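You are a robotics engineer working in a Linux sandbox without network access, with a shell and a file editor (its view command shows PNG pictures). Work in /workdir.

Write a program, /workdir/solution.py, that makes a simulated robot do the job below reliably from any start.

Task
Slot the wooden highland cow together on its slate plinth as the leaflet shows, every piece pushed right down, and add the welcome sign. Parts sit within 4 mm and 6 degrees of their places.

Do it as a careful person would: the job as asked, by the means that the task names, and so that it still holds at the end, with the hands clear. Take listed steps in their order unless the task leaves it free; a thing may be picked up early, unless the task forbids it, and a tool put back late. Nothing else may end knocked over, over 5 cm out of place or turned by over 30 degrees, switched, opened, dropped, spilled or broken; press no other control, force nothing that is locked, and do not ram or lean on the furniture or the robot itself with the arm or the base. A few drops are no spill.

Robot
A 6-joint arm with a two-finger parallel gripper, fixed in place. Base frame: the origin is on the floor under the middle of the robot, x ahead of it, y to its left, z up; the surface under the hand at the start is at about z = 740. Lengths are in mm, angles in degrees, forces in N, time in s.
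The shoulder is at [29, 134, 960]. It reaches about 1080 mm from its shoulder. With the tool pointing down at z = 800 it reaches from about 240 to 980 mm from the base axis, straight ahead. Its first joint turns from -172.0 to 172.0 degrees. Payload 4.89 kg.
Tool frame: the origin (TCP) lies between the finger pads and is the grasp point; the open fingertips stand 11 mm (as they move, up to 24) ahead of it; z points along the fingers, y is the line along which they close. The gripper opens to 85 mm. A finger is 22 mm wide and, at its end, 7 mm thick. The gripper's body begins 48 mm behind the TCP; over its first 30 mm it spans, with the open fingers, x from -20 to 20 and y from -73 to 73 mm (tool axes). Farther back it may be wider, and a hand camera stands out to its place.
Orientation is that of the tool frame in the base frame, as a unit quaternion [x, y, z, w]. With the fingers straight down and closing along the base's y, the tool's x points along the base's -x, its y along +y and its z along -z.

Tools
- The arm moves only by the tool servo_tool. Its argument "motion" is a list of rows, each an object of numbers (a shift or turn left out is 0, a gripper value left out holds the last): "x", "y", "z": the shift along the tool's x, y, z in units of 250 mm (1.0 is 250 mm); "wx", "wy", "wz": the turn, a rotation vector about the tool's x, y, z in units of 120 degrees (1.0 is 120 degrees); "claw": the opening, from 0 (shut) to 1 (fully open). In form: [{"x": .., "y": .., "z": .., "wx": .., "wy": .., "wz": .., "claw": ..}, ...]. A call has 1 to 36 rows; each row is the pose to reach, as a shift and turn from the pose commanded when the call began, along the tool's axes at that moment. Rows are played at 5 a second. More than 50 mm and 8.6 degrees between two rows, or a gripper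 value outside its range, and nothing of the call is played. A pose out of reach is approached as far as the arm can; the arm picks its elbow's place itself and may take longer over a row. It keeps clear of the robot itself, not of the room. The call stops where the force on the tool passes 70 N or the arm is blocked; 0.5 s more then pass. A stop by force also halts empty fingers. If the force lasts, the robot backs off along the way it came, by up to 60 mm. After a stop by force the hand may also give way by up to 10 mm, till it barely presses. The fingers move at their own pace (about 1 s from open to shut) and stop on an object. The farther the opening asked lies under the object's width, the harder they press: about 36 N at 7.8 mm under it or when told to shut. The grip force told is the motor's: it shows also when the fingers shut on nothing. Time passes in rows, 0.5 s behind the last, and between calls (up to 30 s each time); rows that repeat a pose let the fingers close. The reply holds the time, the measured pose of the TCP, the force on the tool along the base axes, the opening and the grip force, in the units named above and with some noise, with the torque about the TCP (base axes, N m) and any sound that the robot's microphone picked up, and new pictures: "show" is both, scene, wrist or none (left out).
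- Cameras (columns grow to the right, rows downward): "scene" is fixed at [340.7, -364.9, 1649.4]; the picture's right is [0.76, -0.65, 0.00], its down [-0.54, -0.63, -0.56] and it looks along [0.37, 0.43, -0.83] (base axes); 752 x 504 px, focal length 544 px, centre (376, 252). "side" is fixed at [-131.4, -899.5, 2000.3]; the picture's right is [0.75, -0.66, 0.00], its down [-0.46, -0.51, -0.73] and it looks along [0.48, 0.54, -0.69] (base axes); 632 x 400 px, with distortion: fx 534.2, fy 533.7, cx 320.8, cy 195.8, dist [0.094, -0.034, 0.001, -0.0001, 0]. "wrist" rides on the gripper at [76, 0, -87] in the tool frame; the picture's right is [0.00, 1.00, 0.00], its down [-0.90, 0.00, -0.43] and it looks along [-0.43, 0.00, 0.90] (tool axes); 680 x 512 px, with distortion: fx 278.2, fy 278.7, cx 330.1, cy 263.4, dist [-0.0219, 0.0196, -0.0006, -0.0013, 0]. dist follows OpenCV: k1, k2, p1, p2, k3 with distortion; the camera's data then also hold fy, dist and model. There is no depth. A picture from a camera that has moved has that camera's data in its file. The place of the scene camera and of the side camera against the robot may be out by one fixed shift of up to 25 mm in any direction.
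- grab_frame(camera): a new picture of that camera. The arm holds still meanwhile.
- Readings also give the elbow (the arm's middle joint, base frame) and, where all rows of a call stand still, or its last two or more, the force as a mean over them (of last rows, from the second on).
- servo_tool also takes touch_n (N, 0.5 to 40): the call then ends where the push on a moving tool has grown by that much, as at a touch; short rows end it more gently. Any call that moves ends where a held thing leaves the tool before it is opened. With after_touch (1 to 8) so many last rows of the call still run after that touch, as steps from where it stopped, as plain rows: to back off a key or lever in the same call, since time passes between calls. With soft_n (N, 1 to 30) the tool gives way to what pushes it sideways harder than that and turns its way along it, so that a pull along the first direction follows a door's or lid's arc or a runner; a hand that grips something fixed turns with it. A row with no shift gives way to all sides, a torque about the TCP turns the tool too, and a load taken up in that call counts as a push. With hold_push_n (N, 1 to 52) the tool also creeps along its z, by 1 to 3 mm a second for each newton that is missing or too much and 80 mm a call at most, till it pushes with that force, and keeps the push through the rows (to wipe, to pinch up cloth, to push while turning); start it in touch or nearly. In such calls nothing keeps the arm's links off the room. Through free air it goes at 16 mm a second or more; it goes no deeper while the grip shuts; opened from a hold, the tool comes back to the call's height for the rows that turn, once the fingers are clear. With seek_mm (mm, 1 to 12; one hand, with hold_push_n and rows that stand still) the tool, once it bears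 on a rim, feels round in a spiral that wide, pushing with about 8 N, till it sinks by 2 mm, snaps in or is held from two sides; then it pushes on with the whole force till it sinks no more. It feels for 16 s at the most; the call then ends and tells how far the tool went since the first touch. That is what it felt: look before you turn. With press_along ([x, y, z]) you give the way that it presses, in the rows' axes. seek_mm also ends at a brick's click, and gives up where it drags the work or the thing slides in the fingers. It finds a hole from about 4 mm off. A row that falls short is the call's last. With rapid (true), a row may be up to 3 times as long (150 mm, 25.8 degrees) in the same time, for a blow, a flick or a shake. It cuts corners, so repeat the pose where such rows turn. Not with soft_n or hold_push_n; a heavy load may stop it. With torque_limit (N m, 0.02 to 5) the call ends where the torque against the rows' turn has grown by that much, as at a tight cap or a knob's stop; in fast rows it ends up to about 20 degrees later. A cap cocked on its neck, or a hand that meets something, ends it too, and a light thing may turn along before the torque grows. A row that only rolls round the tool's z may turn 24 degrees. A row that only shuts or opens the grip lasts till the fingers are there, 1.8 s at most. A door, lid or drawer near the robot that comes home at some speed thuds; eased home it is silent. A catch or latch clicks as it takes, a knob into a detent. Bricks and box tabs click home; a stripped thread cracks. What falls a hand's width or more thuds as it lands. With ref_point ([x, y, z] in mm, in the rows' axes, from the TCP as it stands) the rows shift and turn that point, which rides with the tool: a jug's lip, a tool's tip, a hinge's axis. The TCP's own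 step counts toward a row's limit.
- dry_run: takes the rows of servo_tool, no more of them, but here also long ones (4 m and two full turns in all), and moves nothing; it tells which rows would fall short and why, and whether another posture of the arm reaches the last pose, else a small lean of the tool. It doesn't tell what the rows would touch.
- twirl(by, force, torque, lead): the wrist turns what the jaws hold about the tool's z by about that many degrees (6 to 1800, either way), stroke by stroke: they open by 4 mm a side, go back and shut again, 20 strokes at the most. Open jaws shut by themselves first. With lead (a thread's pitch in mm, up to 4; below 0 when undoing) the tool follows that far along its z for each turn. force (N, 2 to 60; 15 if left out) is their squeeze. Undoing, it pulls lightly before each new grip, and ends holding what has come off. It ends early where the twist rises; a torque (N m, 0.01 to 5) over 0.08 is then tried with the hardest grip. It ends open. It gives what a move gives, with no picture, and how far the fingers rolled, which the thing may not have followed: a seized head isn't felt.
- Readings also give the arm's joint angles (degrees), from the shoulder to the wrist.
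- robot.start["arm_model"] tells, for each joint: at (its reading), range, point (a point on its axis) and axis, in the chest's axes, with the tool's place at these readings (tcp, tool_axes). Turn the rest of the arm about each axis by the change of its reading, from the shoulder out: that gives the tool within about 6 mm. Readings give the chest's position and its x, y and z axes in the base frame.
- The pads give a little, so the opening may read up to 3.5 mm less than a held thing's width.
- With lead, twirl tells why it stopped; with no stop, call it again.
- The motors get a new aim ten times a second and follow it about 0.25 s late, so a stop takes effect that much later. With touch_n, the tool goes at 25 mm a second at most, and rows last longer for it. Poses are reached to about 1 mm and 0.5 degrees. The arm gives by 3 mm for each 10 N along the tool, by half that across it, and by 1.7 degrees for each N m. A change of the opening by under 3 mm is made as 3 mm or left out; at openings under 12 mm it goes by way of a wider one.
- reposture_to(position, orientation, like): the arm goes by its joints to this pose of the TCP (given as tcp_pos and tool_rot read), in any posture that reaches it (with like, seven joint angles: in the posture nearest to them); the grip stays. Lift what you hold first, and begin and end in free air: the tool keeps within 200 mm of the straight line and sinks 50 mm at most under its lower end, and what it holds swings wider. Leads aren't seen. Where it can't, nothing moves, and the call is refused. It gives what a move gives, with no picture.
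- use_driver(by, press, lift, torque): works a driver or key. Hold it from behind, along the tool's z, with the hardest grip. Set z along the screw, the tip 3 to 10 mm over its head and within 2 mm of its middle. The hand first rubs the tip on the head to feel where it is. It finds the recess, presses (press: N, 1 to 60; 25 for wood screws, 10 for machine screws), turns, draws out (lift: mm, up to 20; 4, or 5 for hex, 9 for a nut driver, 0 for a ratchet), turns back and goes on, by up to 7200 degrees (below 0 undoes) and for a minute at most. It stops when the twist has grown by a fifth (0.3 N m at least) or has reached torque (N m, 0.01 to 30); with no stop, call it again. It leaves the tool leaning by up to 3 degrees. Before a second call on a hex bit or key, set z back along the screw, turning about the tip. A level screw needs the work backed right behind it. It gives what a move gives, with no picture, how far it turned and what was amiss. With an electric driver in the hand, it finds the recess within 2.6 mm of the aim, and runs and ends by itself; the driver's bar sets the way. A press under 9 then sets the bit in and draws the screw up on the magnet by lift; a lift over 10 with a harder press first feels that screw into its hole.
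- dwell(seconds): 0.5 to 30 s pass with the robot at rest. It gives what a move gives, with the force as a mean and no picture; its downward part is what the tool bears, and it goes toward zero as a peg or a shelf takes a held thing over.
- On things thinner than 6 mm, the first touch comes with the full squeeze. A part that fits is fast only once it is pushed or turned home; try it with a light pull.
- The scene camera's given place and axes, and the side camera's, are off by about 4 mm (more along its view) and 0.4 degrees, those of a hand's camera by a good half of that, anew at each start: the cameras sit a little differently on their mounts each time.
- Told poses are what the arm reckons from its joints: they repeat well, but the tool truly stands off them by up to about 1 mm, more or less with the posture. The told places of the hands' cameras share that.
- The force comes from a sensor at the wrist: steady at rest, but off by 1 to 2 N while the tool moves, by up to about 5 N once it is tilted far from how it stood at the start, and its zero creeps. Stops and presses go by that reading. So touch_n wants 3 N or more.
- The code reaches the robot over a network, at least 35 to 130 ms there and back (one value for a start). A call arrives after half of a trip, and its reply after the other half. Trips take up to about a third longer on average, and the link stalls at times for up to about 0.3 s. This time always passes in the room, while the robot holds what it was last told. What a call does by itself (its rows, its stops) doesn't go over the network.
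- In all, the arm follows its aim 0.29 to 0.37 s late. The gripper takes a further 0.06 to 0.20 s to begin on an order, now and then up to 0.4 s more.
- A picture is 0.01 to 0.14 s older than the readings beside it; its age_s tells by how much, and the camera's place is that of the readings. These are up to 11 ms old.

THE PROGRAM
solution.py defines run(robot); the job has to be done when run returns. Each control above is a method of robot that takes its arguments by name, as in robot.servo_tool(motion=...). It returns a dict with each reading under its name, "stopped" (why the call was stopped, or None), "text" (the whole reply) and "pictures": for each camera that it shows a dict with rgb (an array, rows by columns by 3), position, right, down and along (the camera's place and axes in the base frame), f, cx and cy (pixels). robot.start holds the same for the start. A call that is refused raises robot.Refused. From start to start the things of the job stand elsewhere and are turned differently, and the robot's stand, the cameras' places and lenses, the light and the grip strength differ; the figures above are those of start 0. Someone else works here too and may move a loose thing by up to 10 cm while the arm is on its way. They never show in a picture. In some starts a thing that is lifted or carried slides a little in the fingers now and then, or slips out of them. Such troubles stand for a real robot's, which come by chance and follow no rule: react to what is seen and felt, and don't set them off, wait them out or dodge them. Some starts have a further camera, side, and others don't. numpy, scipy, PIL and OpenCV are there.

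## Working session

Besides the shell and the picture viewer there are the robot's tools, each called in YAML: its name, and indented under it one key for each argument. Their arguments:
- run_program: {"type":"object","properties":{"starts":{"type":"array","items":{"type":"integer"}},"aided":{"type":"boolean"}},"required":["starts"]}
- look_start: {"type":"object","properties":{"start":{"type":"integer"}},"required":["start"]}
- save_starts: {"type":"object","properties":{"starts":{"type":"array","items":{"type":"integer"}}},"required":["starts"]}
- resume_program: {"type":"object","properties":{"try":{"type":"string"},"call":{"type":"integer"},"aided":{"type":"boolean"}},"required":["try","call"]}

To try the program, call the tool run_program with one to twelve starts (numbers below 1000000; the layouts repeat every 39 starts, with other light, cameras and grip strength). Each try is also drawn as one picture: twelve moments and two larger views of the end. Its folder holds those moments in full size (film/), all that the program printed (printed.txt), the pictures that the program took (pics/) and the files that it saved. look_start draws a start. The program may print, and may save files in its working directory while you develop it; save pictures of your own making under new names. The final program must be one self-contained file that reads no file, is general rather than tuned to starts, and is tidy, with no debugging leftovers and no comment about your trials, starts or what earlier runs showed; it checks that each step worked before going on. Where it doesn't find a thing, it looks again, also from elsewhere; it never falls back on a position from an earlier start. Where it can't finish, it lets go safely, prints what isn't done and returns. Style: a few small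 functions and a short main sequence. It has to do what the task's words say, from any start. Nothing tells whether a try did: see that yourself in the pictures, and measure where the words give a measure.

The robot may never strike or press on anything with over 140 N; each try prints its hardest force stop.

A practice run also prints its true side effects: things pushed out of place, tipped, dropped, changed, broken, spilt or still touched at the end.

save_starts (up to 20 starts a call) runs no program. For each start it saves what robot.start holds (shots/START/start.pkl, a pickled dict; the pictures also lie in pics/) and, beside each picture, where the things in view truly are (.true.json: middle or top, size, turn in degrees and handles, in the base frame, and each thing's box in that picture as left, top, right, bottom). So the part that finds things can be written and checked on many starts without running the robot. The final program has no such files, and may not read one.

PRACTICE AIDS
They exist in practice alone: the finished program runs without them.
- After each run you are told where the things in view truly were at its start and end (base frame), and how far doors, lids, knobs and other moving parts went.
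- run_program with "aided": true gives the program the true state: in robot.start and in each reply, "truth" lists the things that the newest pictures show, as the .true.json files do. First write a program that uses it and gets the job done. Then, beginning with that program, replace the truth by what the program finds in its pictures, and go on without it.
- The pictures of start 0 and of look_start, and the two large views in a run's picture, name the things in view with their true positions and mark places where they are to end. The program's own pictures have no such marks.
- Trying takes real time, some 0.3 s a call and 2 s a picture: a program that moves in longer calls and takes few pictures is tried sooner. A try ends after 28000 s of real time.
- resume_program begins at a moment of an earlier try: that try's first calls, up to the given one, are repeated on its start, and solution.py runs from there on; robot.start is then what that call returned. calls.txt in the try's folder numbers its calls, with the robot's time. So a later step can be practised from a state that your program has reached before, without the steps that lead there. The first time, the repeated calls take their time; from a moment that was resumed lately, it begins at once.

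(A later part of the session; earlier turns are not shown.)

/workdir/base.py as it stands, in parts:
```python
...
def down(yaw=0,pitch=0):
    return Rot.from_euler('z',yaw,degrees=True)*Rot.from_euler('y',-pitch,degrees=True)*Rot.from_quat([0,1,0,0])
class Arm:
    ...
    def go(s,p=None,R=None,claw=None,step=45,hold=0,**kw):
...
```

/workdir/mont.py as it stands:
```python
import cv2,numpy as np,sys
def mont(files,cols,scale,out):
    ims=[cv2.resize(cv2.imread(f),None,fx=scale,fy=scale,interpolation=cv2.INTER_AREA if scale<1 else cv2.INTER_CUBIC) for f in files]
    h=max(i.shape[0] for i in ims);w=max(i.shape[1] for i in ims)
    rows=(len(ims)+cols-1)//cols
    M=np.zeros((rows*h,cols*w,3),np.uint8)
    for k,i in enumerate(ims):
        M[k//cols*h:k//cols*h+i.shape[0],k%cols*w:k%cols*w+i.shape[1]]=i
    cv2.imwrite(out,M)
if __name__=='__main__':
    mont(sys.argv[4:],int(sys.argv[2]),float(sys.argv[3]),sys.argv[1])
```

```bash
cd /workdir; cat shots/7/pics/000_scene.json; cat base.py > solution.py; cat >> solution.py <<'E'
def run(robot):
    a=Arm(robot)
    T=robot.start['truth']
    a.go([620,-50,900],down(0))
    for op in (85,30,20,13,0):
        a.go([640,-50,780],down(0),claw=op,hold=6,show='wrist')
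        r=a.go([640,-50,740],touch_n=4,step=2)
        print('open',op,r['opening'],r['tcp_pos'],r['contact_force'],r['stopped'])
        r=robot.dwell(seconds=1);print(r['tcp_pos'],r['contact_force'])
    a.go([640,-50,950],claw=20)
    cam=robot.start['pictures']['scene']
    al=cam['along'];dn=cam['down']
    pieces=[t for t in T if t['size'][1]==6]
    seen=set()
    for t in sorted(pieces,key=lambda t:-t['foot_top_z'][1]):
        n=t['name']
        if n in seen: continue
        seen.add(n)
        yaw=t['yaw'];c=np.array(t['centre']);top=t['foot_top_z'][1]
        if n=='pair of horns': top-=24
        if n=='cow backbone': top-=8
        if n in('cow muzzle','cow fringe','cow tail','pair of horns','cow face'): continue
        g=np.array([c[0],c[1],top+24-13])
        R=down(yaw)
        a.go([a.p[0],a.p[1],960]);a.go([g[0],g[1],960],R,claw=20)
        a.go(g+[0,0,40],hold=2,show='wrist')
        a.go(g,step=10,hold=2)
        r=a.go(claw=0,hold=6,show='wrist');print(n,'grip',r['opening'],r['grasp_force'],r['contact_force'],r['moment'])
        r=a.go(g+[0,0,30],step=6,hold=2,show='wrist');print(' lift',r['opening'],r['contact_force'],r['moment'])
        a.go([g[0],g[1],960]);
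        y=-al;z=dn;x=np.cross(y,z)
        Rs=Rot.from_matrix(np.c_[x,y,z])
        ps=cam['position']+al*(330 if n=='cow backbone' else 260)-dn*50
        a.go([600,250,1050],down(40));
        r=a.go(ps,Rs,hold=3,show='scene');print(' show',r['tcp_pos'],r['tool_rot'],r['contact_force'])
        a.go([600,250,1050],down(40));a.go([g[0],g[1],960],R)
        a.go(g+[0,0,20],hold=2)
        r=a.go(g,step=2,touch_n=8);print(' back',r['tcp_pos'],g,r['contact_force'],r['stopped'])
        a.go(claw=20,hold=4)
        a.go([g[0],g[1],960])
E
```

```text
{"position": [193.9, 489.2, 1360.0], "right": [-0.7019, -0.7123, 0.0], "down": [-0.3665, 0.3611, -0.8575], "along": [0.6108, -0.6019, -0.5145], "f": 633.7, "cx": 376.0, "cy": 252.0, "age_s": 0.063}
```

run_program:
  starts: [7]
  aided: true

```text
start 7: the program ran to its end; ended at 233 s after 107 calls; force stops 0; side effects: none; picture: runs/006_start7/film.png
truly, at the start (base frame, mm): large rib middle [781.0, 267.0, 794.0], turned -25.0 degrees; pair of legs middle [767.0, 236.0, 790.0], turned -25.0 degrees; cow face middle [753.0, 205.0, 780.0], turned -25.0 degrees; small rib middle [739.0, 174.0, 783.0], turned -25.0 degrees; cow muzzle middle [725.0, 143.0, 767.0], turned -25.0 degrees; medium rib middle [711.0, 112.0, 789.0], turned -25.0 degrees; cow tail middle [755.0, -301.0, 778.0], turned -9.0 degrees; medium rib middle [750.0, -335.0, 789.0], turned -9.0 degrees; pair of horns middle [744.0, -368.0, 783.0], turned -9.0 degrees; pair of legs middle [739.0, -402.0, 790.0], turned -9.0 degrees; small rib middle [734.0, -435.0, 783.0], turned -9.0 degrees; cow fringe middle [728.0, -469.0, 769.0], turned -9.0 degrees; large rib middle [723.0, -503.0, 794.0], turned -9.0 degrees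; cow backbone middle [913.0, 215.0, 783.0], turned -85.0 degrees; welcome sign middle [851.0, -346.0, 765.0], turned -89.0 degrees; slotted holder middle [739.0, -402.0, 749.0], turned -99.0 degrees
truly, at the end (base frame, mm): large rib middle [781.0, 266.0, 794.0], turned -25.0 degrees; pair of legs middle [767.0, 236.0, 790.0], turned -25.0 degrees; cow face middle [753.0, 205.0, 780.0], turned -25.0 degrees; small rib middle [738.0, 174.0, 783.0], turned -25.0 degrees; cow muzzle middle [725.0, 143.0, 767.0], turned -25.0 degrees; medium rib middle [711.0, 112.0, 789.0], turned -25.0 degrees; cow tail middle [755.0, -301.0, 778.0], turned -9.0 degrees; medium rib middle [750.0, -335.0, 789.0], turned -9.0 degrees; pair of horns middle [744.0, -368.0, 783.0], turned -9.0 degrees; pair of legs middle [739.0, -402.0, 790.0], turned -9.0 degrees; small rib middle [734.0, -435.0, 783.0], turned -9.0 degrees; cow fringe middle [728.0, -469.0, 769.0], turned -9.0 degrees; large rib middle [723.0, -503.0, 794.0], turned -9.0 degrees; cow backbone middle [913.0, 214.0, 784.0], turned -85.0 degrees; welcome sign middle [849.0, -346.0, 765.0], turned -89.0 degrees; grooved holder middle [849.0, -346.0, 749.0], turned -89.0 degrees
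 0.0 [640.0, -49.8, 763.8] [-0.4, -0.5, 1.0] stopped in row 10: the force on the tool changed by as much as was asked; the commanded pose now lies on the row's line, as far along as the tool got
[640.1, -49.9, 763.8] [-0.4, -0.1, 0.8]
large rib grip 6.0 38.4 [-0.3, -0.3, 0.9] [0.01, -0.04, 0.02]
 lift 6.0 [-0.1, -0.1, -0.9] [0.01, -0.03, 0.0]
 show [370.8, 314.2, 1269.6] [-0.371, 0.89, 0.245, -0.104] [-0.2, -0.7, -0.5]
 back [780.7, 266.6, 854.5] [781. 267. 854.] [-0.1, -0.6, 1.1] None
pair of legs grip 6.0 38.4 [-0.7, -0.4, 0.8] [0.05, -0.11, 0.01]
 lift 6.0 [0.0, -0.6, -1.0] [0.08, -0.01, -0.02]
 show [370.9, 314.6, 1269.9] [-0.371, 0.89, 0.246, -0.103] [0.0, -0.5, -0.5]
 back [767.3, 236.2, 846.8] [767. 236. 846.] [-1.5, -0.6, 1.6] None
medium rib grip 6.0 38.8 [-0.5, -0.5, 0.4] [0.06, -0.07, 0.01]
 lift 6.0 [-0.1, -0.6, -0.4] [0.08, -0.02, -0.02]
 show [371.4, 314.4, 1268.7] [-0.374, 0.888, 0.247, -0.102] [0.2, -0.7, -0.4]
 back [711.0, 112.2, 843.5] [711. 112. 843.] [0.0, -0.4, 0.5] None
cow backbone grip 6.0 39.0 [-0.3, -0.1, 0.7] [0.08, -0.05, 0.03]
 lift 6.0 [-0.1, 0.1, -1.2] [-0.03, -0.02, -0.02]
 show [413.3, 272.2, 1233.6] [-0.372, 0.889, 0.246, -0.103] [0.4, -0.1, -1.1]
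STOP clock: 161.1
tcp_pos: [913.2, 215.6, 835.8]
tool_rot: [0.674, 0.738, -0.001, 0.002]
contact_force: [-0.3, -0.1, -0.4]
moment: [0.01, -0.04, 0.02]
opening: 6.0
grasp_force: 39.2
joint angles: [5.5, 64.3, 0.0, 35.4, 99.9, 90.3, 90.2]
elbow: [440.8, 44.1, 1144.0]
joints allow a turn about the tool's z of: [80.0, -260.0]
chest position: [0.1, 0.1, 959.9]
chest axes: [[1.0, 0.0, 0.0], [0.0, 1.0, 0.0], [0.0, 0.0, 1.0]]
stopped in row 9: the force on the tool changed by as much as was asked; the commanded pose now lies on the row's line, as far along as the tool got
 back [913.2, 215.6, 835.8] [913. 215. 824.] [-0.3, -0.1, -0.4] stopped in row 9: the force on the tool changed by as much as was asked; the commanded pose now lies on the row's line, as far along as the tool got
small rib grip 6.0 39.0 [-0.1, -0.5, 0.5] [0.07, -0.02, 0.02]
 lift 6.0 [-0.2, 0.0, -0.7] [0.0, -0.05, -0.02]
 show [371.6, 313.5, 1270.4] [-0.371, 0.889, 0.249, -0.102] [0.0, 0.3, -0.3]
 back [738.3, 174.4, 831.9] [739. 174. 831.] [-0.2, -0.3, 0.4] None
welcome sign grip 6.0 38.0 [-0.7, -0.3, 0.6] [0.04, -0.08, 0.01]
 lift 6.0 [0.0, -0.1, -0.7] [0.0, -0.02, 0.0]
 show [372.3, 314.0, 1270.5] [-0.37, 0.889, 0.249, -0.103] [-0.1, 0.1, -0.4]
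 back [849.3, -345.9, 792.8] [ 851. -346.  795.] [-0.5, -0.1, 1.6] None
```

```bash
cd /workdir; grep -v -E "^(tool_rot|contact_force|moment|opening|grasp_force|joint|elbow|chest|tcp_pos|stopped in|STOP)" runs/006_start7/printed.txt | cut -c1-160 | head -24; ls runs/006_start7/pics/*.png; python3 mont.py v/a.png 3 0.85 $(ls runs/006_start7/pics/*scene.png | tail -n +2)
```

```text
open 85 85.3 [640.5, -49.7, 750.8] [-0.3, -0.3, 0.9] stopped in row 17: the force on the tool changed by as much as was asked; the commanded pose now lies on th
[640.5, -49.7, 750.8] [-0.2, -0.4, 0.3]
open 30 30.0 [639.6, -50.2, 763.5] [-0.5, -0.2, 0.7] stopped in row 10: the force on the tool changed by as much as was asked; the commanded pose now lies on th
[639.7, -50.2, 763.5] [-0.2, -0.4, 0.4]
open 20 20.0 [639.8, -50.2, 764.3] [0.1, -0.2, 1.0] stopped in row 10: the force on the tool changed by as much as was asked; the commanded pose now lies on the
[639.8, -50.2, 764.3] [0.0, -0.2, 0.5]
open 13 13.2 [640.2, -49.8, 764.3] [0.2, -0.7, 0.7] stopped in row 10: the force on the tool changed by as much as was asked; the commanded pose now lies on the
[640.2, -49.8, 764.3] [-0.1, -0.6, 0.6]
open 0 0.0 [640.0, -49.8, 763.8] [-0.4, -0.5, 1.0] stopped in row 10: the force on the tool changed by as much as was asked; the commanded pose now lies on the 
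[640.1, -49.9, 763.8] [-0.4, -0.1, 0.8]
large rib grip 6.0 38.4 [-0.3, -0.3, 0.9] [0.01, -0.04, 0.02]
 lift 6.0 [-0.1, -0.1, -0.9] [0.01, -0.03, 0.0]
 show [370.8, 314.2, 1269.6] [-0.371, 0.89, 0.245, -0.104] [-0.2, -0.7, -0.5]
 back [780.7, 266.6, 854.5] [781. 267. 854.] [-0.1, -0.6, 1.1] None
pair of legs grip 6.0 38.4 [-0.7, -0.4, 0.8] [0.05, -0.11, 0.01]
 lift 6.0 [0.0, -0.6, -1.0] [0.08, -0.01, -0.02]
 show [370.9, 314.6, 1269.9] [-0.371, 0.89, 0.246, -0.103] [0.0, -0.5, -0.5]
 back [767.3, 236.2, 846.8] [767. 236. 846.] [-1.5, -0.6, 1.6] None
medium rib grip 6.0 38.8 [-0.5, -0.5, 0.4] [0.06, -0.07, 0.01]
 lift 6.0 [-0.1, -0.6, -0.4] [0.08, -0.02, -0.02]
 show [371.4, 314.4, 1268.7] [-0.374, 0.888, 0.247, -0.102] [0.2, -0.7, -0.4]
 back [711.0, 112.2, 843.5] [711. 112. 843.] [0.0, -0.4, 0.5] None
cow backbone grip 6.0 39.0 [-0.3, -0.1, 0.7] [0.08, -0.05, 0.03]
 lift 6.0 [-0.1, 0.1, -1.2] [-0.03, -0.02, -0.02]
runs/006_start7/pics/000_scene.png
runs/006_start7/pics/000_side.png
runs/006_start7/pics/000_wrist.png
runs/006_start7/pics/002_wrist.png
runs/006_start7/pics/006_wrist.png
runs/006_start7/pics/010_wrist.png
runs/006_start7/pics/014_wrist.png
runs/006_start7/pics/018_wrist.png
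runs/006_start7/pics/026_wrist.png
runs/006_start7/pics/028_wrist.png
runs/006_start7/pics/030_wrist.png
runs/006_start7/pics/034_scene.png
runs/006_start7/pics/045_wrist.png
runs/006_start7/pics/048_wrist.png
runs/006_start7/pics/049_wrist.png
runs/006_start7/pics/053_scene.png
runs/006_start7/pics/064_wrist.png
runs/006_start7/pics/067_wrist.png
runs/006_start7/pics/068_wrist.png
runs/006_start7/pics/072_scene.png
runs/006_start7/pics/083_wrist.png
runs/006_start7/pics/085_wrist.png
runs/006_start7/pics/087_wrist.png
runs/006_start7/pics/091_scene.png
runs/006_start7/pics/101_wrist.png
runs/006_start7/pics/104_wrist.png
runs/006_start7/pics/105_wrist.png
runs/006_start7/pics/109_scene.png
runs/006_start7/pics/119_wrist.png
runs/006_start7/pics/121_wrist.png
runs/006_start7/pics/123_wrist.png
runs/006_start7/pics/126_scene.png
```

View /workdir/v/a.png

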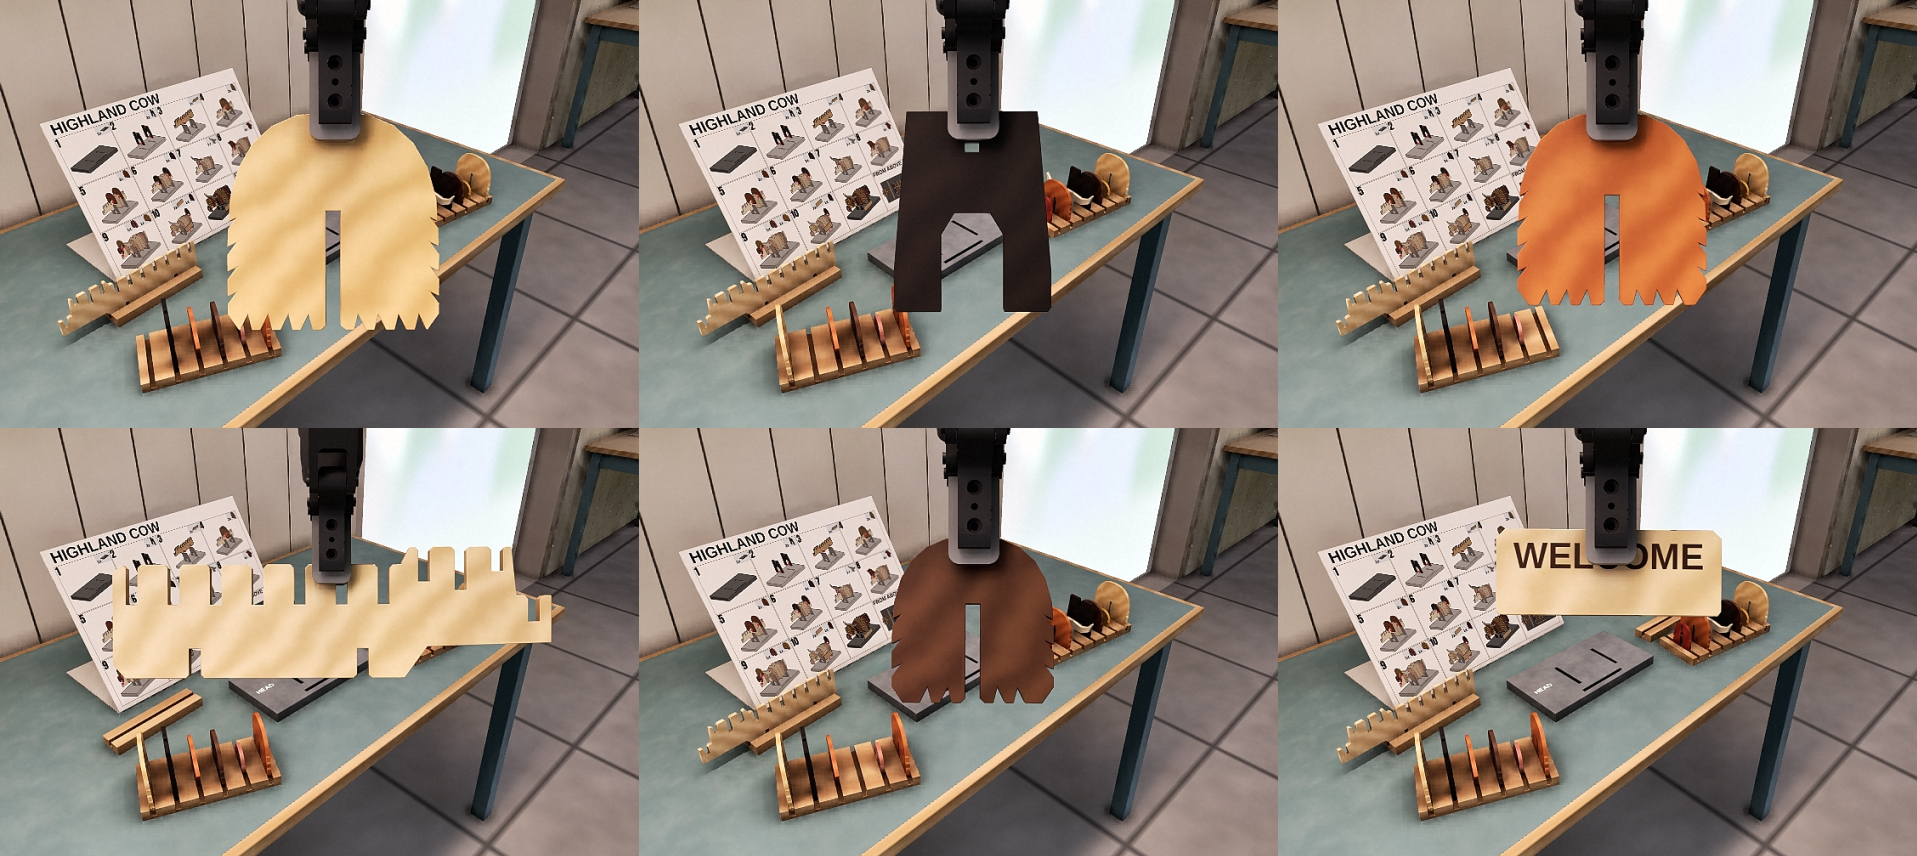

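```bash
cd /workdir; cat > rect.py <<'E'
import cv2,numpy as np
def grid(im,x0,y0,s,step=10):
    im=im.copy();h,w=im.shape[:2]
    for x in range(int(np.ceil(x0/step))*step,int(x0+w/s),step):
        u=int(round((x-x0)*s));cv2.line(im,(u,0),(u,12),(0,255,0),1);cv2.putText(im,str(x),(u+2,24),0,.4,(0,255,0),1)
    return im
E
python3 - <<'E'
import cv2,numpy as np
i=cv2.imread('runs/006_start7/pics/091_scene.png')
cv2.imwrite('v/a.png',cv2.resize(i[120:310,120:660],None,fx=3.6,fy=3.6,interpolation=cv2.INTER_CUBIC))
ims=[cv2.resize(cv2.imread(f'runs/006_start7/pics/{n}_scene.png')[110:400,255:530],None,fx=3.4,fy=3.4,interpolation=cv2.INTER_CUBIC) for n in('034','053')]
cv2.imwrite('v/b.png',np.hstack(ims))
E
python3 mont.py v/c.png 3 1 runs/006_start7/pics/{026,028,030,045,048,049}_wrist.png
```

```text
(no output)
```

View /workdir/v/a.png

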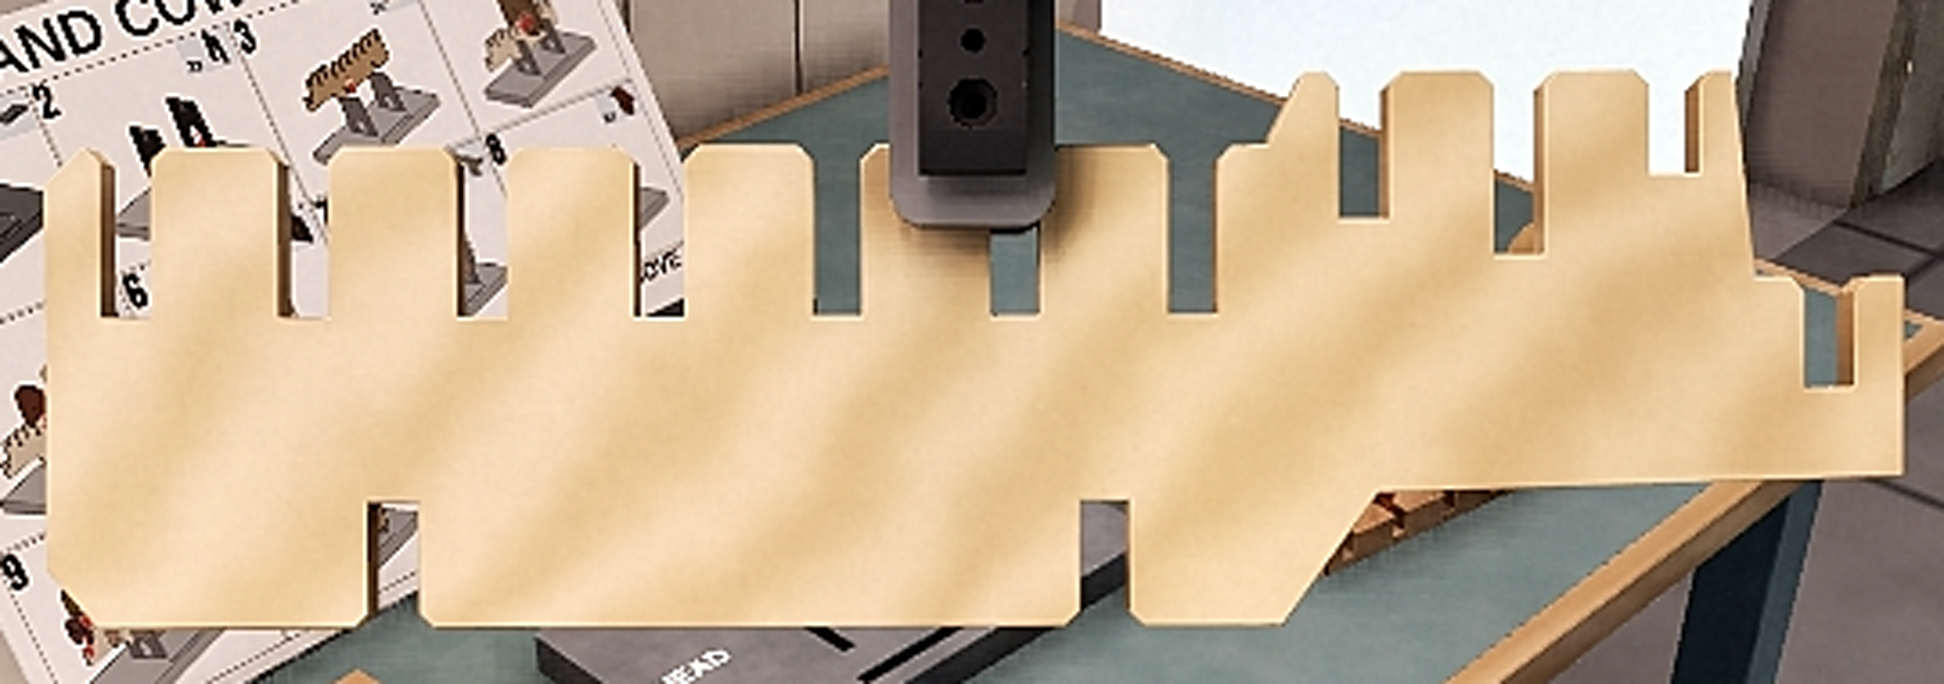

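View /workdir/v/b.png

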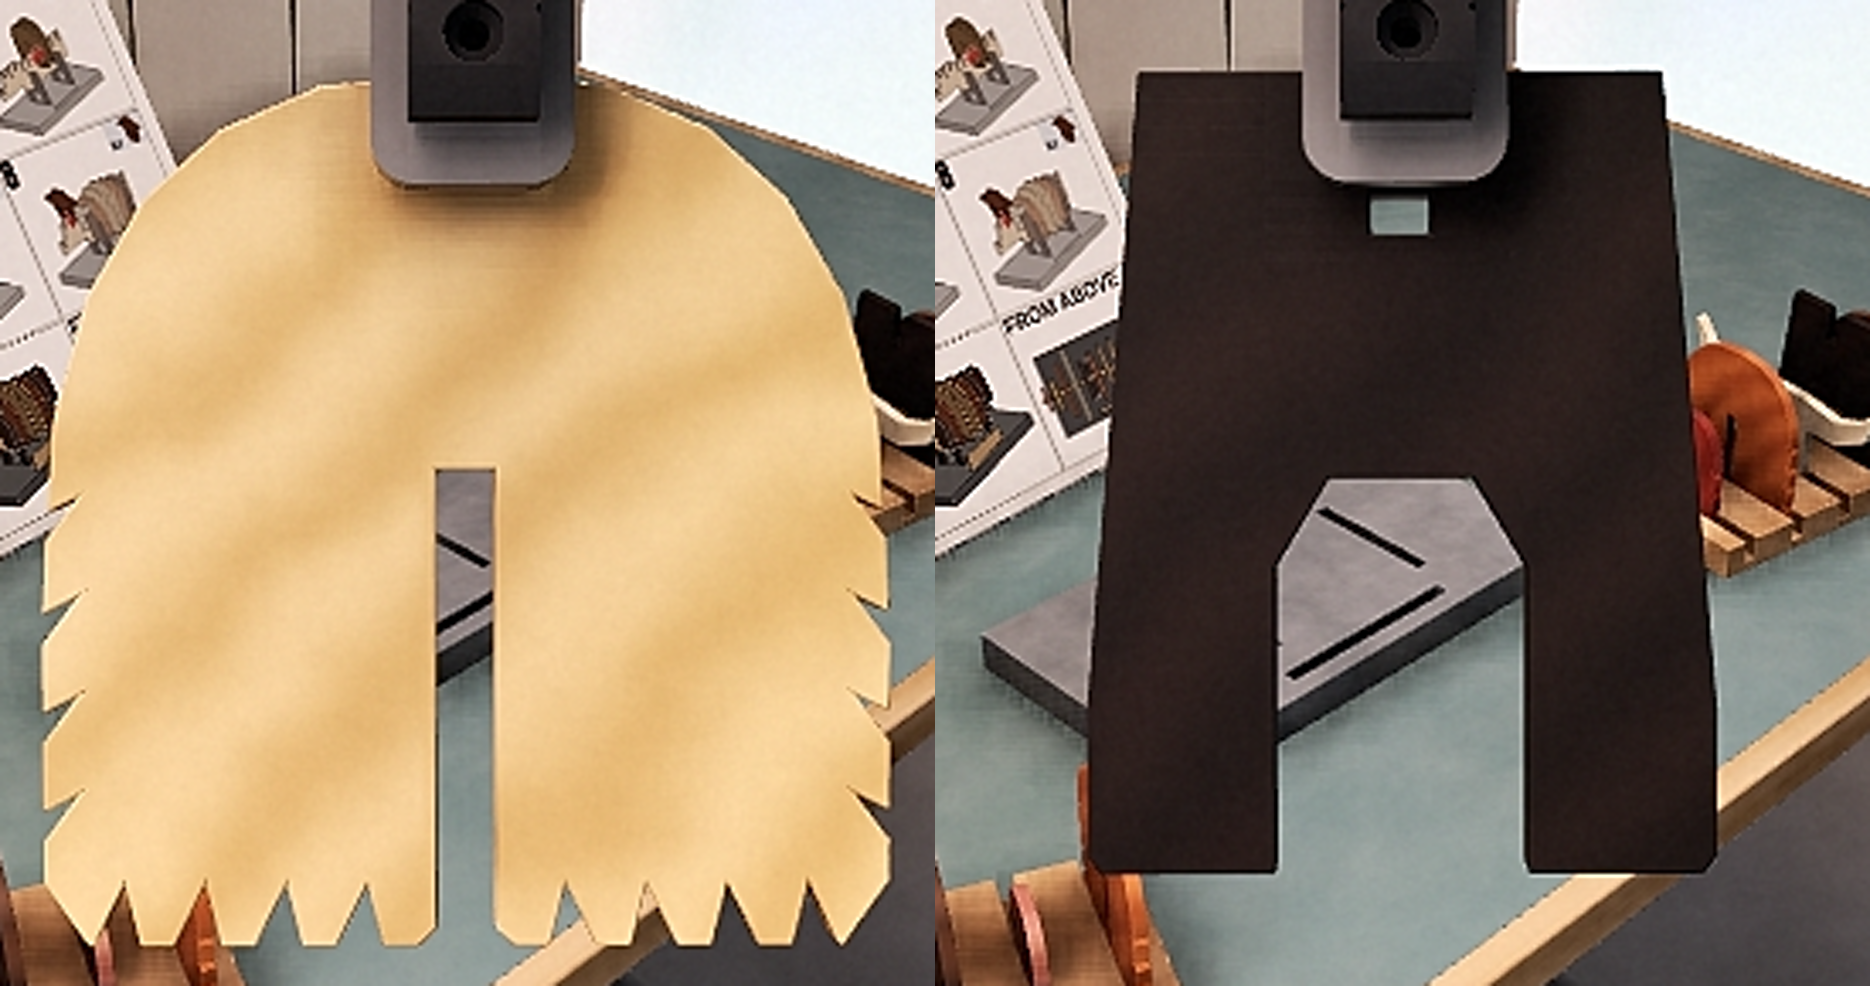

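View /workdir/v/c.png

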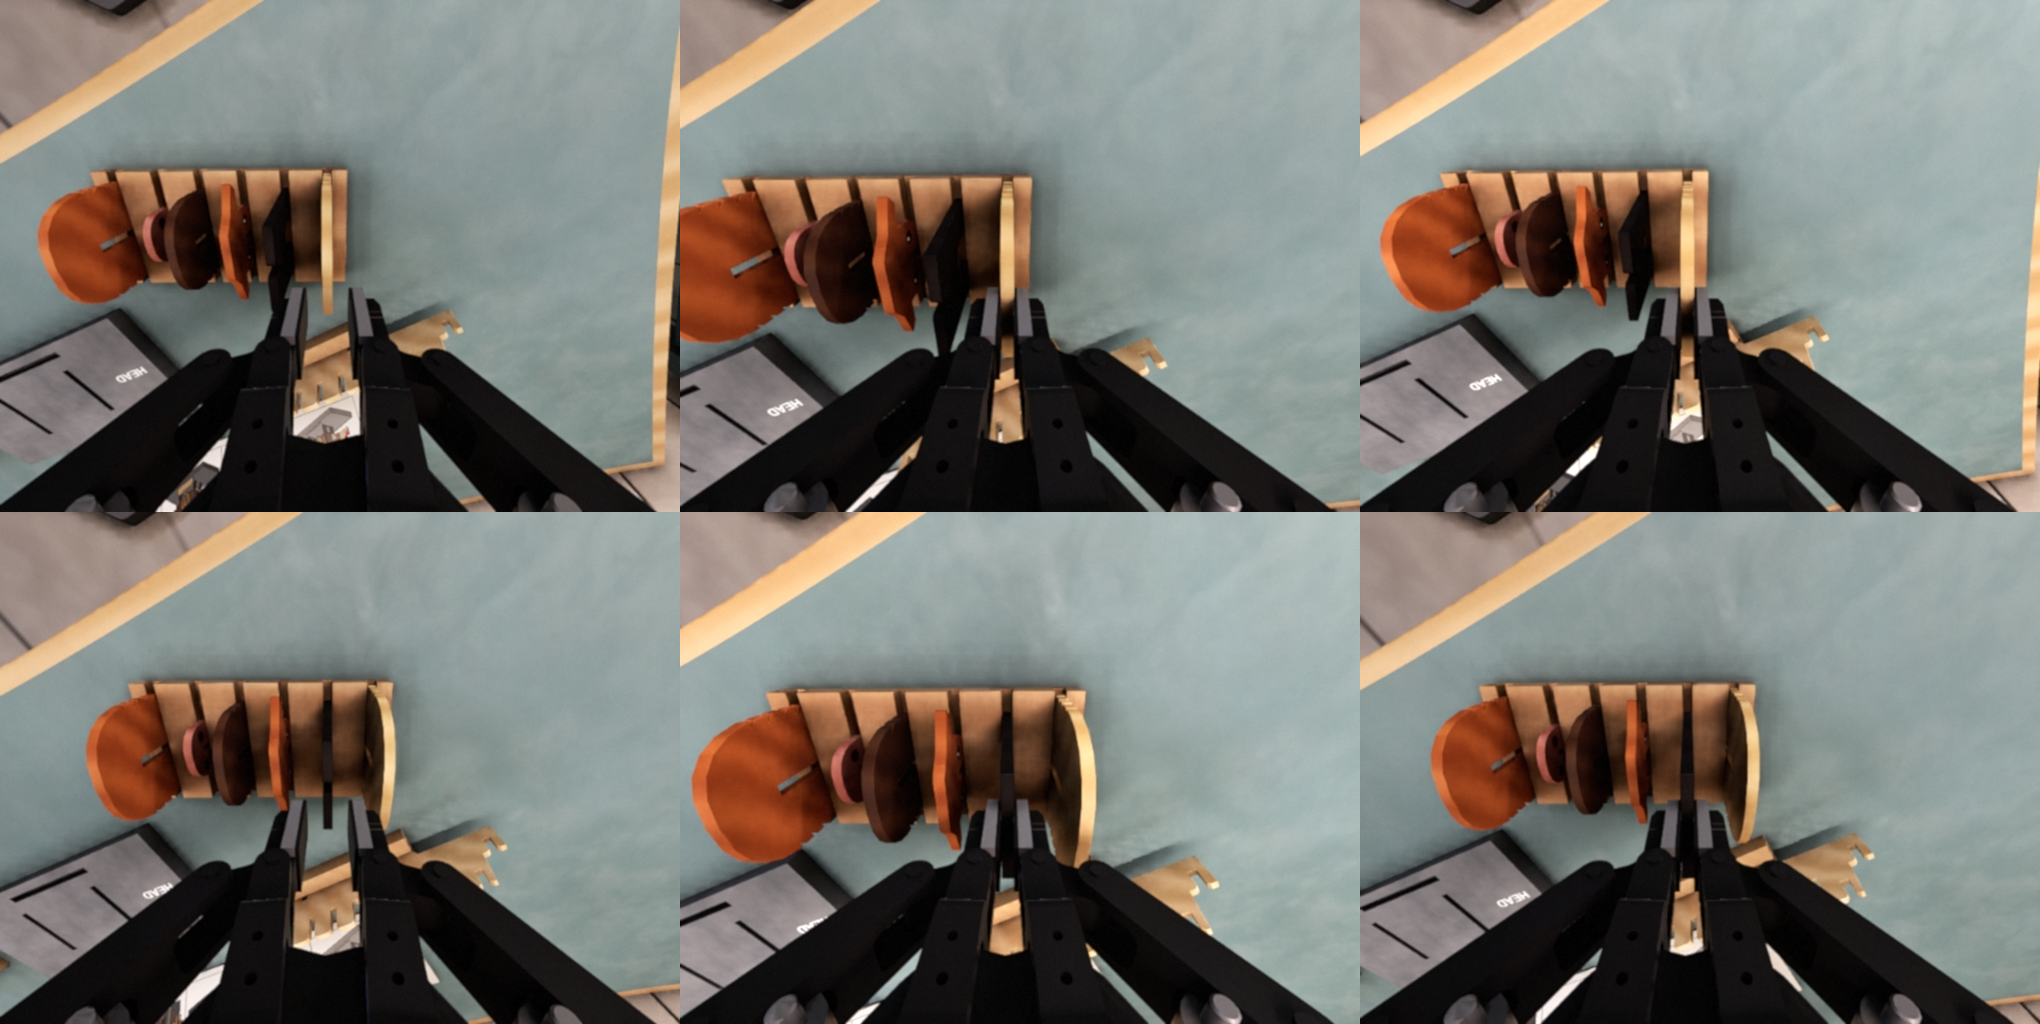

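```bash
cd /workdir; cat > base.py <<'E'
import numpy as np, pickle, os
from scipy.spatial.transform import Rotation as Rot, Slerp
CAM=np.array([76,0,-87.])
def down(yaw=0,pitch=0):
    return Rot.from_euler('z',yaw,degrees=True)*Rot.from_euler('y',-pitch,degrees=True)*Rot.from_quat([0,1,0,0])
class Arm:
    def __init__(s,robot):
        s.r=robot;s.last=robot.start;s.sync()
    def sync(s):
        s.p=np.array(s.last['tcp_pos']);s.R=Rot.from_quat(s.last['tool_rot'])
    def go(s,p=None,R=None,claw=None,step=45,hold=0,**kw):
        p=s.p if p is None else np.array(p,float);R=s.R if R is None else R
        d=s.R.inv().apply(p-s.p);w=(s.R.inv()*R).as_rotvec(degrees=True)
        n=int(max(1,np.ceil(np.linalg.norm(d)/step),np.ceil(np.linalg.norm(w)/8)))
        n=min(n,36-hold)
        rows=[]
        for k in list(range(1,n+1))+[n]*hold:
            row=dict(zip(['x','y','z','wx','wy','wz'],map(float,np.r_[d*k/n/250,w*k/n/120])))
            if claw is not None: row['claw']=claw/85
            rows.append(row)
        s.last=s.r.servo_tool(motion=rows,**kw)
        s.sync()
        if 'out of reach' in s.last['text']: print('REACH',p,s.p)
        return s.last
    def fine(s,p,R,**kw):
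        s.go(p,R,hold=2,**{k:v for k,v in kw.items() if k!='show'});return s.go(p,R,hold=1,**kw)
    def camto(s,c,R,**kw):
        return s.go(np.array(c)-R.apply(CAM),R,**kw)
def P(tag,r):
    print(tag,r['tcp_pos'],r['tool_rot'],r.get('mean force',r['contact_force']),r['moment'],r['opening'],(r['stopped'] or '')[:50],[l for l in r['text'].split('\n') if 'sound' in l or 'hear' in l or 'since' in l or 'click' in l])
E
cat base.py > solution.py; cat >> solution.py <<'E'
def run(robot):
    a=Arm(robot)
    T=robot.start['truth']
    a.fine([640,-50,850],down(0),claw=0)
    for k in range(6):
        r=robot.servo_tool(motion=[{'y':0.2/250}]*2);P('dy.2',r)
    for k in range(6):
        r=robot.servo_tool(motion=[{'y':-0.2/250}]*2);P('dy-.2',r)
    a.last=r;a.sync()
    a.fine([640,-50,770],down(0))
    P('touch',a.go([640,-50,760],step=1,touch_n=4))
    for k in range(3):
        r=robot.servo_tool(motion=[{'z':2/250}]*3);P('push2',r)
    a.last=r;a.sync()
    a.go([640,-50,950],claw=20)
    cam=robot.start['pictures']['scene']
    al=cam['along'];dn=cam['down']
    def find(n,side): return [t for t in T if t['name']==n and t['centre'][1]*side>0][0]
    def pick(t,top):
        c=t['centre'];R=down(t['yaw'])
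        a.go([a.p[0],a.p[1],960]);a.fine([c[0],c[1],900],R,claw=16)
        g=np.array([c[0],c[1],top+24-11])
        a.fine(g+[0,0,25],R)
        P('down',a.go(g,R,step=5,hold=1,touch_n=6))
        P('grip',a.go(claw=0,hold=6,show='wrist'))
        a.go(g+[0,0,30],R,step=8);a.go([g[0],g[1],960],R)
        return g,R
    k=0
    for n,side in(('medium rib',1),('small rib',1),('medium rib',-1),('pair of legs',-1),('small rib',-1),('large rib',-1)):
        t=find(n,side);pick(t,t['foot_top_z'][1])
        a.go([950+0*k,-500-0*k,960] if 0 else [680+k%2*90,400+k//2*0-0,960],down(0))
        a.go([680+k%2*90,400,t['size'][2]+790],down(0));a.go(claw=30,hold=3);k+=1
    for n,side,top in(('cow face',1,814),('cow muzzle',1,789),('cow tail',-1,810),('cow fringe',-1,793),('pair of horns',-1,None)):
        t=find(n,side)
        if top is None:
            c=t['centre'];a.go([a.p[0],a.p[1],960]);a.fine([c[0],c[1],850],down(t['yaw']),claw=0)
            r=a.go([c[0],c[1],790],step=2,touch_n=4);P('horn top',r);top=r['tcp_pos'][2]-24
        g,R=pick(t,top)
        y=-al;z=dn;x=np.cross(y,z)
        Rs=Rot.from_matrix(np.c_[x,y,z])
        ps=cam['position']+al*260-dn*50
        a.go([600,250,1050],down(40));
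        r=a.fine(ps,Rs,show='scene');P('show',r)
        a.go([600,250,1050],down(40));a.go([g[0],g[1],960],R)
        a.fine(g+[0,0,20],R)
        P('back',a.go(g,R,step=2,touch_n=8))
        a.go(claw=16,hold=4)
    # looseness of plinth and sign holder
    a.go([a.p[0],a.p[1],960]);a.go([690,-50,900],down(0),claw=0);a.fine([690,-50,772],down(0))
    for k in range(5):
        r=a.go(a.p+[6,0,0],step=2,hold=2);P('plinth push',r)
    a.go([690,-50,772]);a.go([690,-50,960]);a.go([890,-346,900],down(0),claw=0);a.fine([890,-346,772],down(0))
    for k in range(6):
        r=a.go(a.p+[-6,0,0],step=2,hold=2);P('holder push',r)
    a.go([890,-346,772]);r=a.go([800,-200,960],show='both')
    print([(t['name'],t['centre'],t['size']) for t in r['truth'] if 'holder' in t['name'] or 'plinth' in t['name']])
E
```

```text
(no output)
```

run_program:
  starts: [7]
  aided: true

```text
start 7: the program ran to its end; ended at 405 s after 209 calls; force stops 0; side effects: none; picture: runs/007_start7/film.png
truly, at the start (base frame, mm): large rib middle [781.0, 267.0, 794.0], turned -25.0 degrees; pair of legs middle [767.0, 236.0, 790.0], turned -25.0 degrees; cow face middle [753.0, 205.0, 780.0], turned -25.0 degrees; small rib middle [739.0, 174.0, 783.0], turned -25.0 degrees; cow muzzle middle [725.0, 143.0, 767.0], turned -25.0 degrees; medium rib middle [711.0, 112.0, 789.0], turned -25.0 degrees; cow tail middle [755.0, -301.0, 778.0], turned -9.0 degrees; medium rib middle [750.0, -335.0, 789.0], turned -9.0 degrees; pair of horns middle [744.0, -368.0, 783.0], turned -9.0 degrees; pair of legs middle [739.0, -402.0, 790.0], turned -9.0 degrees; small rib middle [734.0, -435.0, 783.0], turned -9.0 degrees; cow fringe middle [728.0, -469.0, 769.0],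 turned -9.0 degrees; large rib middle [723.0, -503.0, 794.0], turned -9.0 degrees; cow backbone middle [913.0, 215.0, 783.0], turned -85.0 degrees; welcome sign middle [851.0, -346.0, 765.0], turned -89.0 degrees; slotted holder middle [739.0, -402.0, 749.0], turned -99.0 degrees
truly, at the end (base frame, mm): large rib middle [781.0, 267.0, 794.0], turned -25.0 degrees; pair of legs middle [767.0, 236.0, 790.0], turned -25.0 degrees; cow face middle [753.0, 204.0, 780.0], turned -25.0 degrees; small rib middle [780.0, 404.0, 743.0], turned -58.0 degrees; cow muzzle middle [724.0, 144.0, 767.0], turned -25.0 degrees; medium rib middle [698.0, 357.0, 743.0], turned 1.0 degrees; cow tail middle [754.0, -301.0, 778.0], turned -9.0 degrees; medium rib middle [701.0, 372.0, 749.0], turned 6.0 degrees; pair of horns middle [744.0, -369.0, 783.0], turned -9.0 degrees; pair of legs middle [878.0, 439.0, 743.0], turned -99.0 degrees; small rib middle [679.0, 450.0, 749.0], turned 0.0 degrees; cow fringe middle [727.0, -469.0, 769.0], turned -9.0 degrees; large rib middle [777.0, 400.0, 798.0], turned 0.0 degrees; cow backbone middle [913.0, 215.0, 783.0], turned -85.0 degrees; welcome sign middle [821.0, -345.0, 765.0], turned -98.0 degrees; slate plinth middle [840.0, -100.0, 750.0], turned -90.0 degrees
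-0.67, 0.05, 0.35] [-0.04, -0.1, 0.02] 6.0  []
show [371.5, 314.0, 1269.1] [-0.371, 0.889, 0.246, -0.102] [0.0, 0.0, 0.0] [0.02, 0.01, 0.04] 6.0  []
back [754.7, -301.0, 823.0] [0.08, 0.997, 0.0, 0.003] [0.0, 0.0, 0.3] [-0.03, -0.01, 0.03] 6.0  []
down [728.4, -468.8, 806.0] [0.076, 0.997, 0.001, 0.005] [-0.1, 0.0, 0.5] [-0.04, -0.02, 0.02] 16.0  []
grip [728.4, -468.8, 806.0] [0.08, 0.997, 0.001, 0.004] [0.04, -0.01, 0.4] [-0.01, 0.06, 0.03] 6.0  []
show [370.8, 315.3, 1269.1] [-0.372, 0.889, 0.248, -0.101] [-0.5, 0.0, 0.1] [0.02, -0.07, 0.01] 6.0  []
back [728.1, -469.5, 806.4] [0.078, 0.997, -0.001, 0.001] [-0.6, 0.2, 2.0] [-0.02, -0.09, 0.03] 6.0  []
horn top [744.2, -368.6, 825.9] [0.082, 0.997, 0.0, 0.0] [0.0, 0.2, 0.9] [-0.07, -0.07, 0.03] 0.0 stopped in row 16: the force on the tool changed b []
down [743.7, -368.3, 814.6] [0.079, 0.997, 0.0, 0.001] [0.1, -0.2, 0.6] [0.02, -0.01, 0.01] 16.0  []
grip [743.8, -368.4, 814.8] [0.078, 0.997, 0.003, -0.002] [-0.48, 0.07, 0.76] [-0.02, -0.09, 0.01] 6.0  []
show [371.4, 315.0, 1269.4] [-0.371, 0.889, 0.247, -0.103] [-0.2, 0.5, -0.8] [-0.02, 0.01, 0.07] 6.0  []
back [743.7, -368.3, 814.9] [0.078, 0.997, -0.001, 0.0] [-0.4, 0.2, 0.2] [-0.04, -0.07, 0.01] 6.0  []
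plinth push [695.7, -49.7, 772.2] [-0.003, 1.0, -0.001, 0.003] [-0.45, 0.01, -0.14] [-0.05, -0.04, 0.0] 0.0  []
plinth push [701.4, -49.7, 772.3] [-0.003, 1.0, -0.001, 0.003] [-0.78, 0.11, 0.04] [-0.02, -0.11, 0.0] 0.0  []
plinth push [707.1, -49.7, 772.5] [-0.003, 1.0, -0.001, 0.003] [-0.57, -0.08, 0.28] [0.0, -0.1, 0.0] 0.0  []
plinth push [713.2, -49.6, 772.8] [-0.003, 1.0, -0.001, 0.003] [-0.68, -0.03, 0.05] [-0.04, -0.09, 0.01] 0.0  []
plinth push [720.2, -49.5, 772.0] [-0.003, 1.0, -0.001, 0.003] [-0.63, 0.23, -0.16] [-0.06, -0.09, 0.0] 0.0  []
holder push [884.2, -346.1, 772.1] [0.0, 1.0, 0.001, 0.001] [0.14, 0.19, -0.16] [0.02, 0.04, -0.01] 0.0  []
holder push [878.4, -346.0, 771.9] [0.0, 1.0, 0.001, 0.001] [0.11, -0.09, -0.09] [-0.04, -0.02, 0.01] 0.0  []
holder push [872.3, -346.4, 772.1] [0.0, 1.0, 0.001, 0.001] [0.32, 0.08, -0.44] [-0.02, 0.04, 0.01] 0.0  []
holder push [866.8, -346.2, 772.1] [0.0, 1.0, 0.001, 0.001] [0.48, 0.38, 0.15] [-0.07, 0.0, 0.02] 0.0  []
holder push [860.5, -346.3, 772.0] [0.0, 1.0, 0.001, 0.001] [0.66, -0.07, 0.02] [0.05, -0.02, 0.01] 0.0  []
holder push [854.6, -345.6, 771.7] [0.0, 1.0, 0.001, 0.001] [0.48, -0.67, -0.25] [0.04, -0.01, 0.0] 0.0  []
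[('slate plinth', [840.0, -100.0, 750.0], [260.0, 140.0, 20.0])]
```

```bash
cd /workdir; head -20 runs/007_start7/printed.txt | cut -c1-150; ls runs/007_start7/pics/*scene.png; python3 - <<'E'
import cv2,numpy as np,glob
fs=sorted(glob.glob('runs/007_start7/pics/*scene.png'))[1:6]
ims=[cv2.resize(cv2.imread(f)[60:340,(255 if k<4 else 200):(530 if k<4 else 590)],None,fx=3,fy=3,interpolation=cv2.INTER_CUBIC) for k,f in enumerate(fs)]
cv2.imwrite('v/a.png',np.hstack([ims[0],ims[4]]))
cv2.imwrite('v/b.png',np.hstack([i[150:780,120:720] for i in ims[1:4]]))
E
```

```text
dy.2 [640.4, -49.9, 850.2] [0.0, 1.0, 0.001, 0.001] [-0.7, -0.6, 0.0] [0.07, -0.1, 0.01] 0.0  []
dy.2 [639.8, -49.1, 850.1] [0.0, 1.0, 0.001, 0.001] [-0.4, -0.7, -0.5] [0.1, -0.08, 0.01] 0.0  []
dy.2 [639.8, -49.2, 850.1] [0.0, 1.0, 0.001, 0.001] [-0.4, -0.5, -0.4] [0.07, -0.08, 0.0] 0.0  []
dy.2 [639.8, -49.2, 850.1] [0.0, 1.0, 0.001, 0.001] [-0.4, -0.8, 0.0] [0.11, -0.08, 0.01] 0.0  []
dy.2 [639.8, -49.2, 850.1] [0.0, 1.0, 0.001, 0.001] [-0.2, -0.8, -0.2] [0.1, -0.07, 0.01] 0.0  []
dy.2 [639.8, -49.2, 850.1] [0.0, 1.0, 0.001, 0.001] [-0.3, -0.7, -0.5] [0.09, -0.06, 0.0] 0.0  []
dy-.2 [639.8, -49.2, 850.1] [0.0, 1.0, 0.001, 0.001] [-0.1, -0.7, -0.4] [0.09, -0.04, 0.01] 0.0  []
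dy-.2 [639.8, -49.2, 850.1] [0.0, 1.0, 0.001, 0.001] [-0.6, -0.4, 0.0] [0.04, -0.11, 0.01] 0.0  []
dy-.2 [639.8, -49.2, 850.1] [0.0, 1.0, 0.001, 0.001] [-0.6, -0.3, -0.2] [0.03, -0.11, 0.01] 0.0  []
dy-.2 [639.8, -49.2, 850.1] [0.0, 1.0, 0.001, 0.001] [0.0, -0.6, -0.1] [0.08, -0.03, 0.0] 0.0  []
dy-.2 [639.8, -49.2, 850.1] [0.0, 1.0, 0.001, 0.001] [-0.3, -0.8, -0.4] [0.1, -0.08, 0.01] 0.0  []
dy-.2 [639.7, -50.2, 850.4] [0.0, 1.0, 0.001, 0.001] [-0.2, -0.6, 0.0] [0.08, -0.03, 0.0] 0.0  []
touch [640.0, -49.4, 763.9] [0.001, 1.0, -0.002, 0.0] [-0.4, -0.5, 0.9] [0.05, -0.07, 0.02] 0.0 stopped in row 9: the force on the tool changed by []
push2 [640.1, -49.3, 763.8] [0.0, 1.0, -0.002, 0.0] [-1.39, -0.34, 5.16] [0.11, -0.01, 0.04] 0.0  []
push2 [640.1, -49.3, 763.8] [0.0, 1.0, -0.002, 0.0] [-2.73, 0.02, 10.11] [0.14, 0.01, 0.01] 0.0  []
push2 [640.1, -49.3, 763.8] [0.0, 1.0, -0.002, 0.0] [-4.01, 0.41, 14.85] [0.13, 0.06, 0.01] 0.0  []
down [711.0, 111.6, 845.3] [0.217, 0.976, 0.001, 0.0] [0.0, -1.3, 0.6] [0.18, 0.0, 0.01] 16.0  []
grip [711.0, 111.8, 845.3] [0.217, 0.976, -0.004, 0.002] [-0.23, -0.42, 0.3] [0.06, -0.06, 0.01] 6.0  []
down [738.9, 174.2, 833.3] [0.218, 0.976, 0.002, 0.001] [0.0, -0.5, 0.6] [0.06, 0.0, 0.02] 16.0  []
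grip [738.9, 174.2, 833.3] [0.218, 0.976, 0.002, 0.001] [-0.18, -0.44, 0.62] [0.04, -0.05, 0.01] 6.0  []
runs/007_start7/pics/000_scene.png
runs/007_start7/pics/132_scene.png
runs/007_start7/pics/152_scene.png
runs/007_start7/pics/172_scene.png
runs/007_start7/pics/192_scene.png
runs/007_start7/pics/216_scene.png
runs/007_start7/pics/246_scene.png
```

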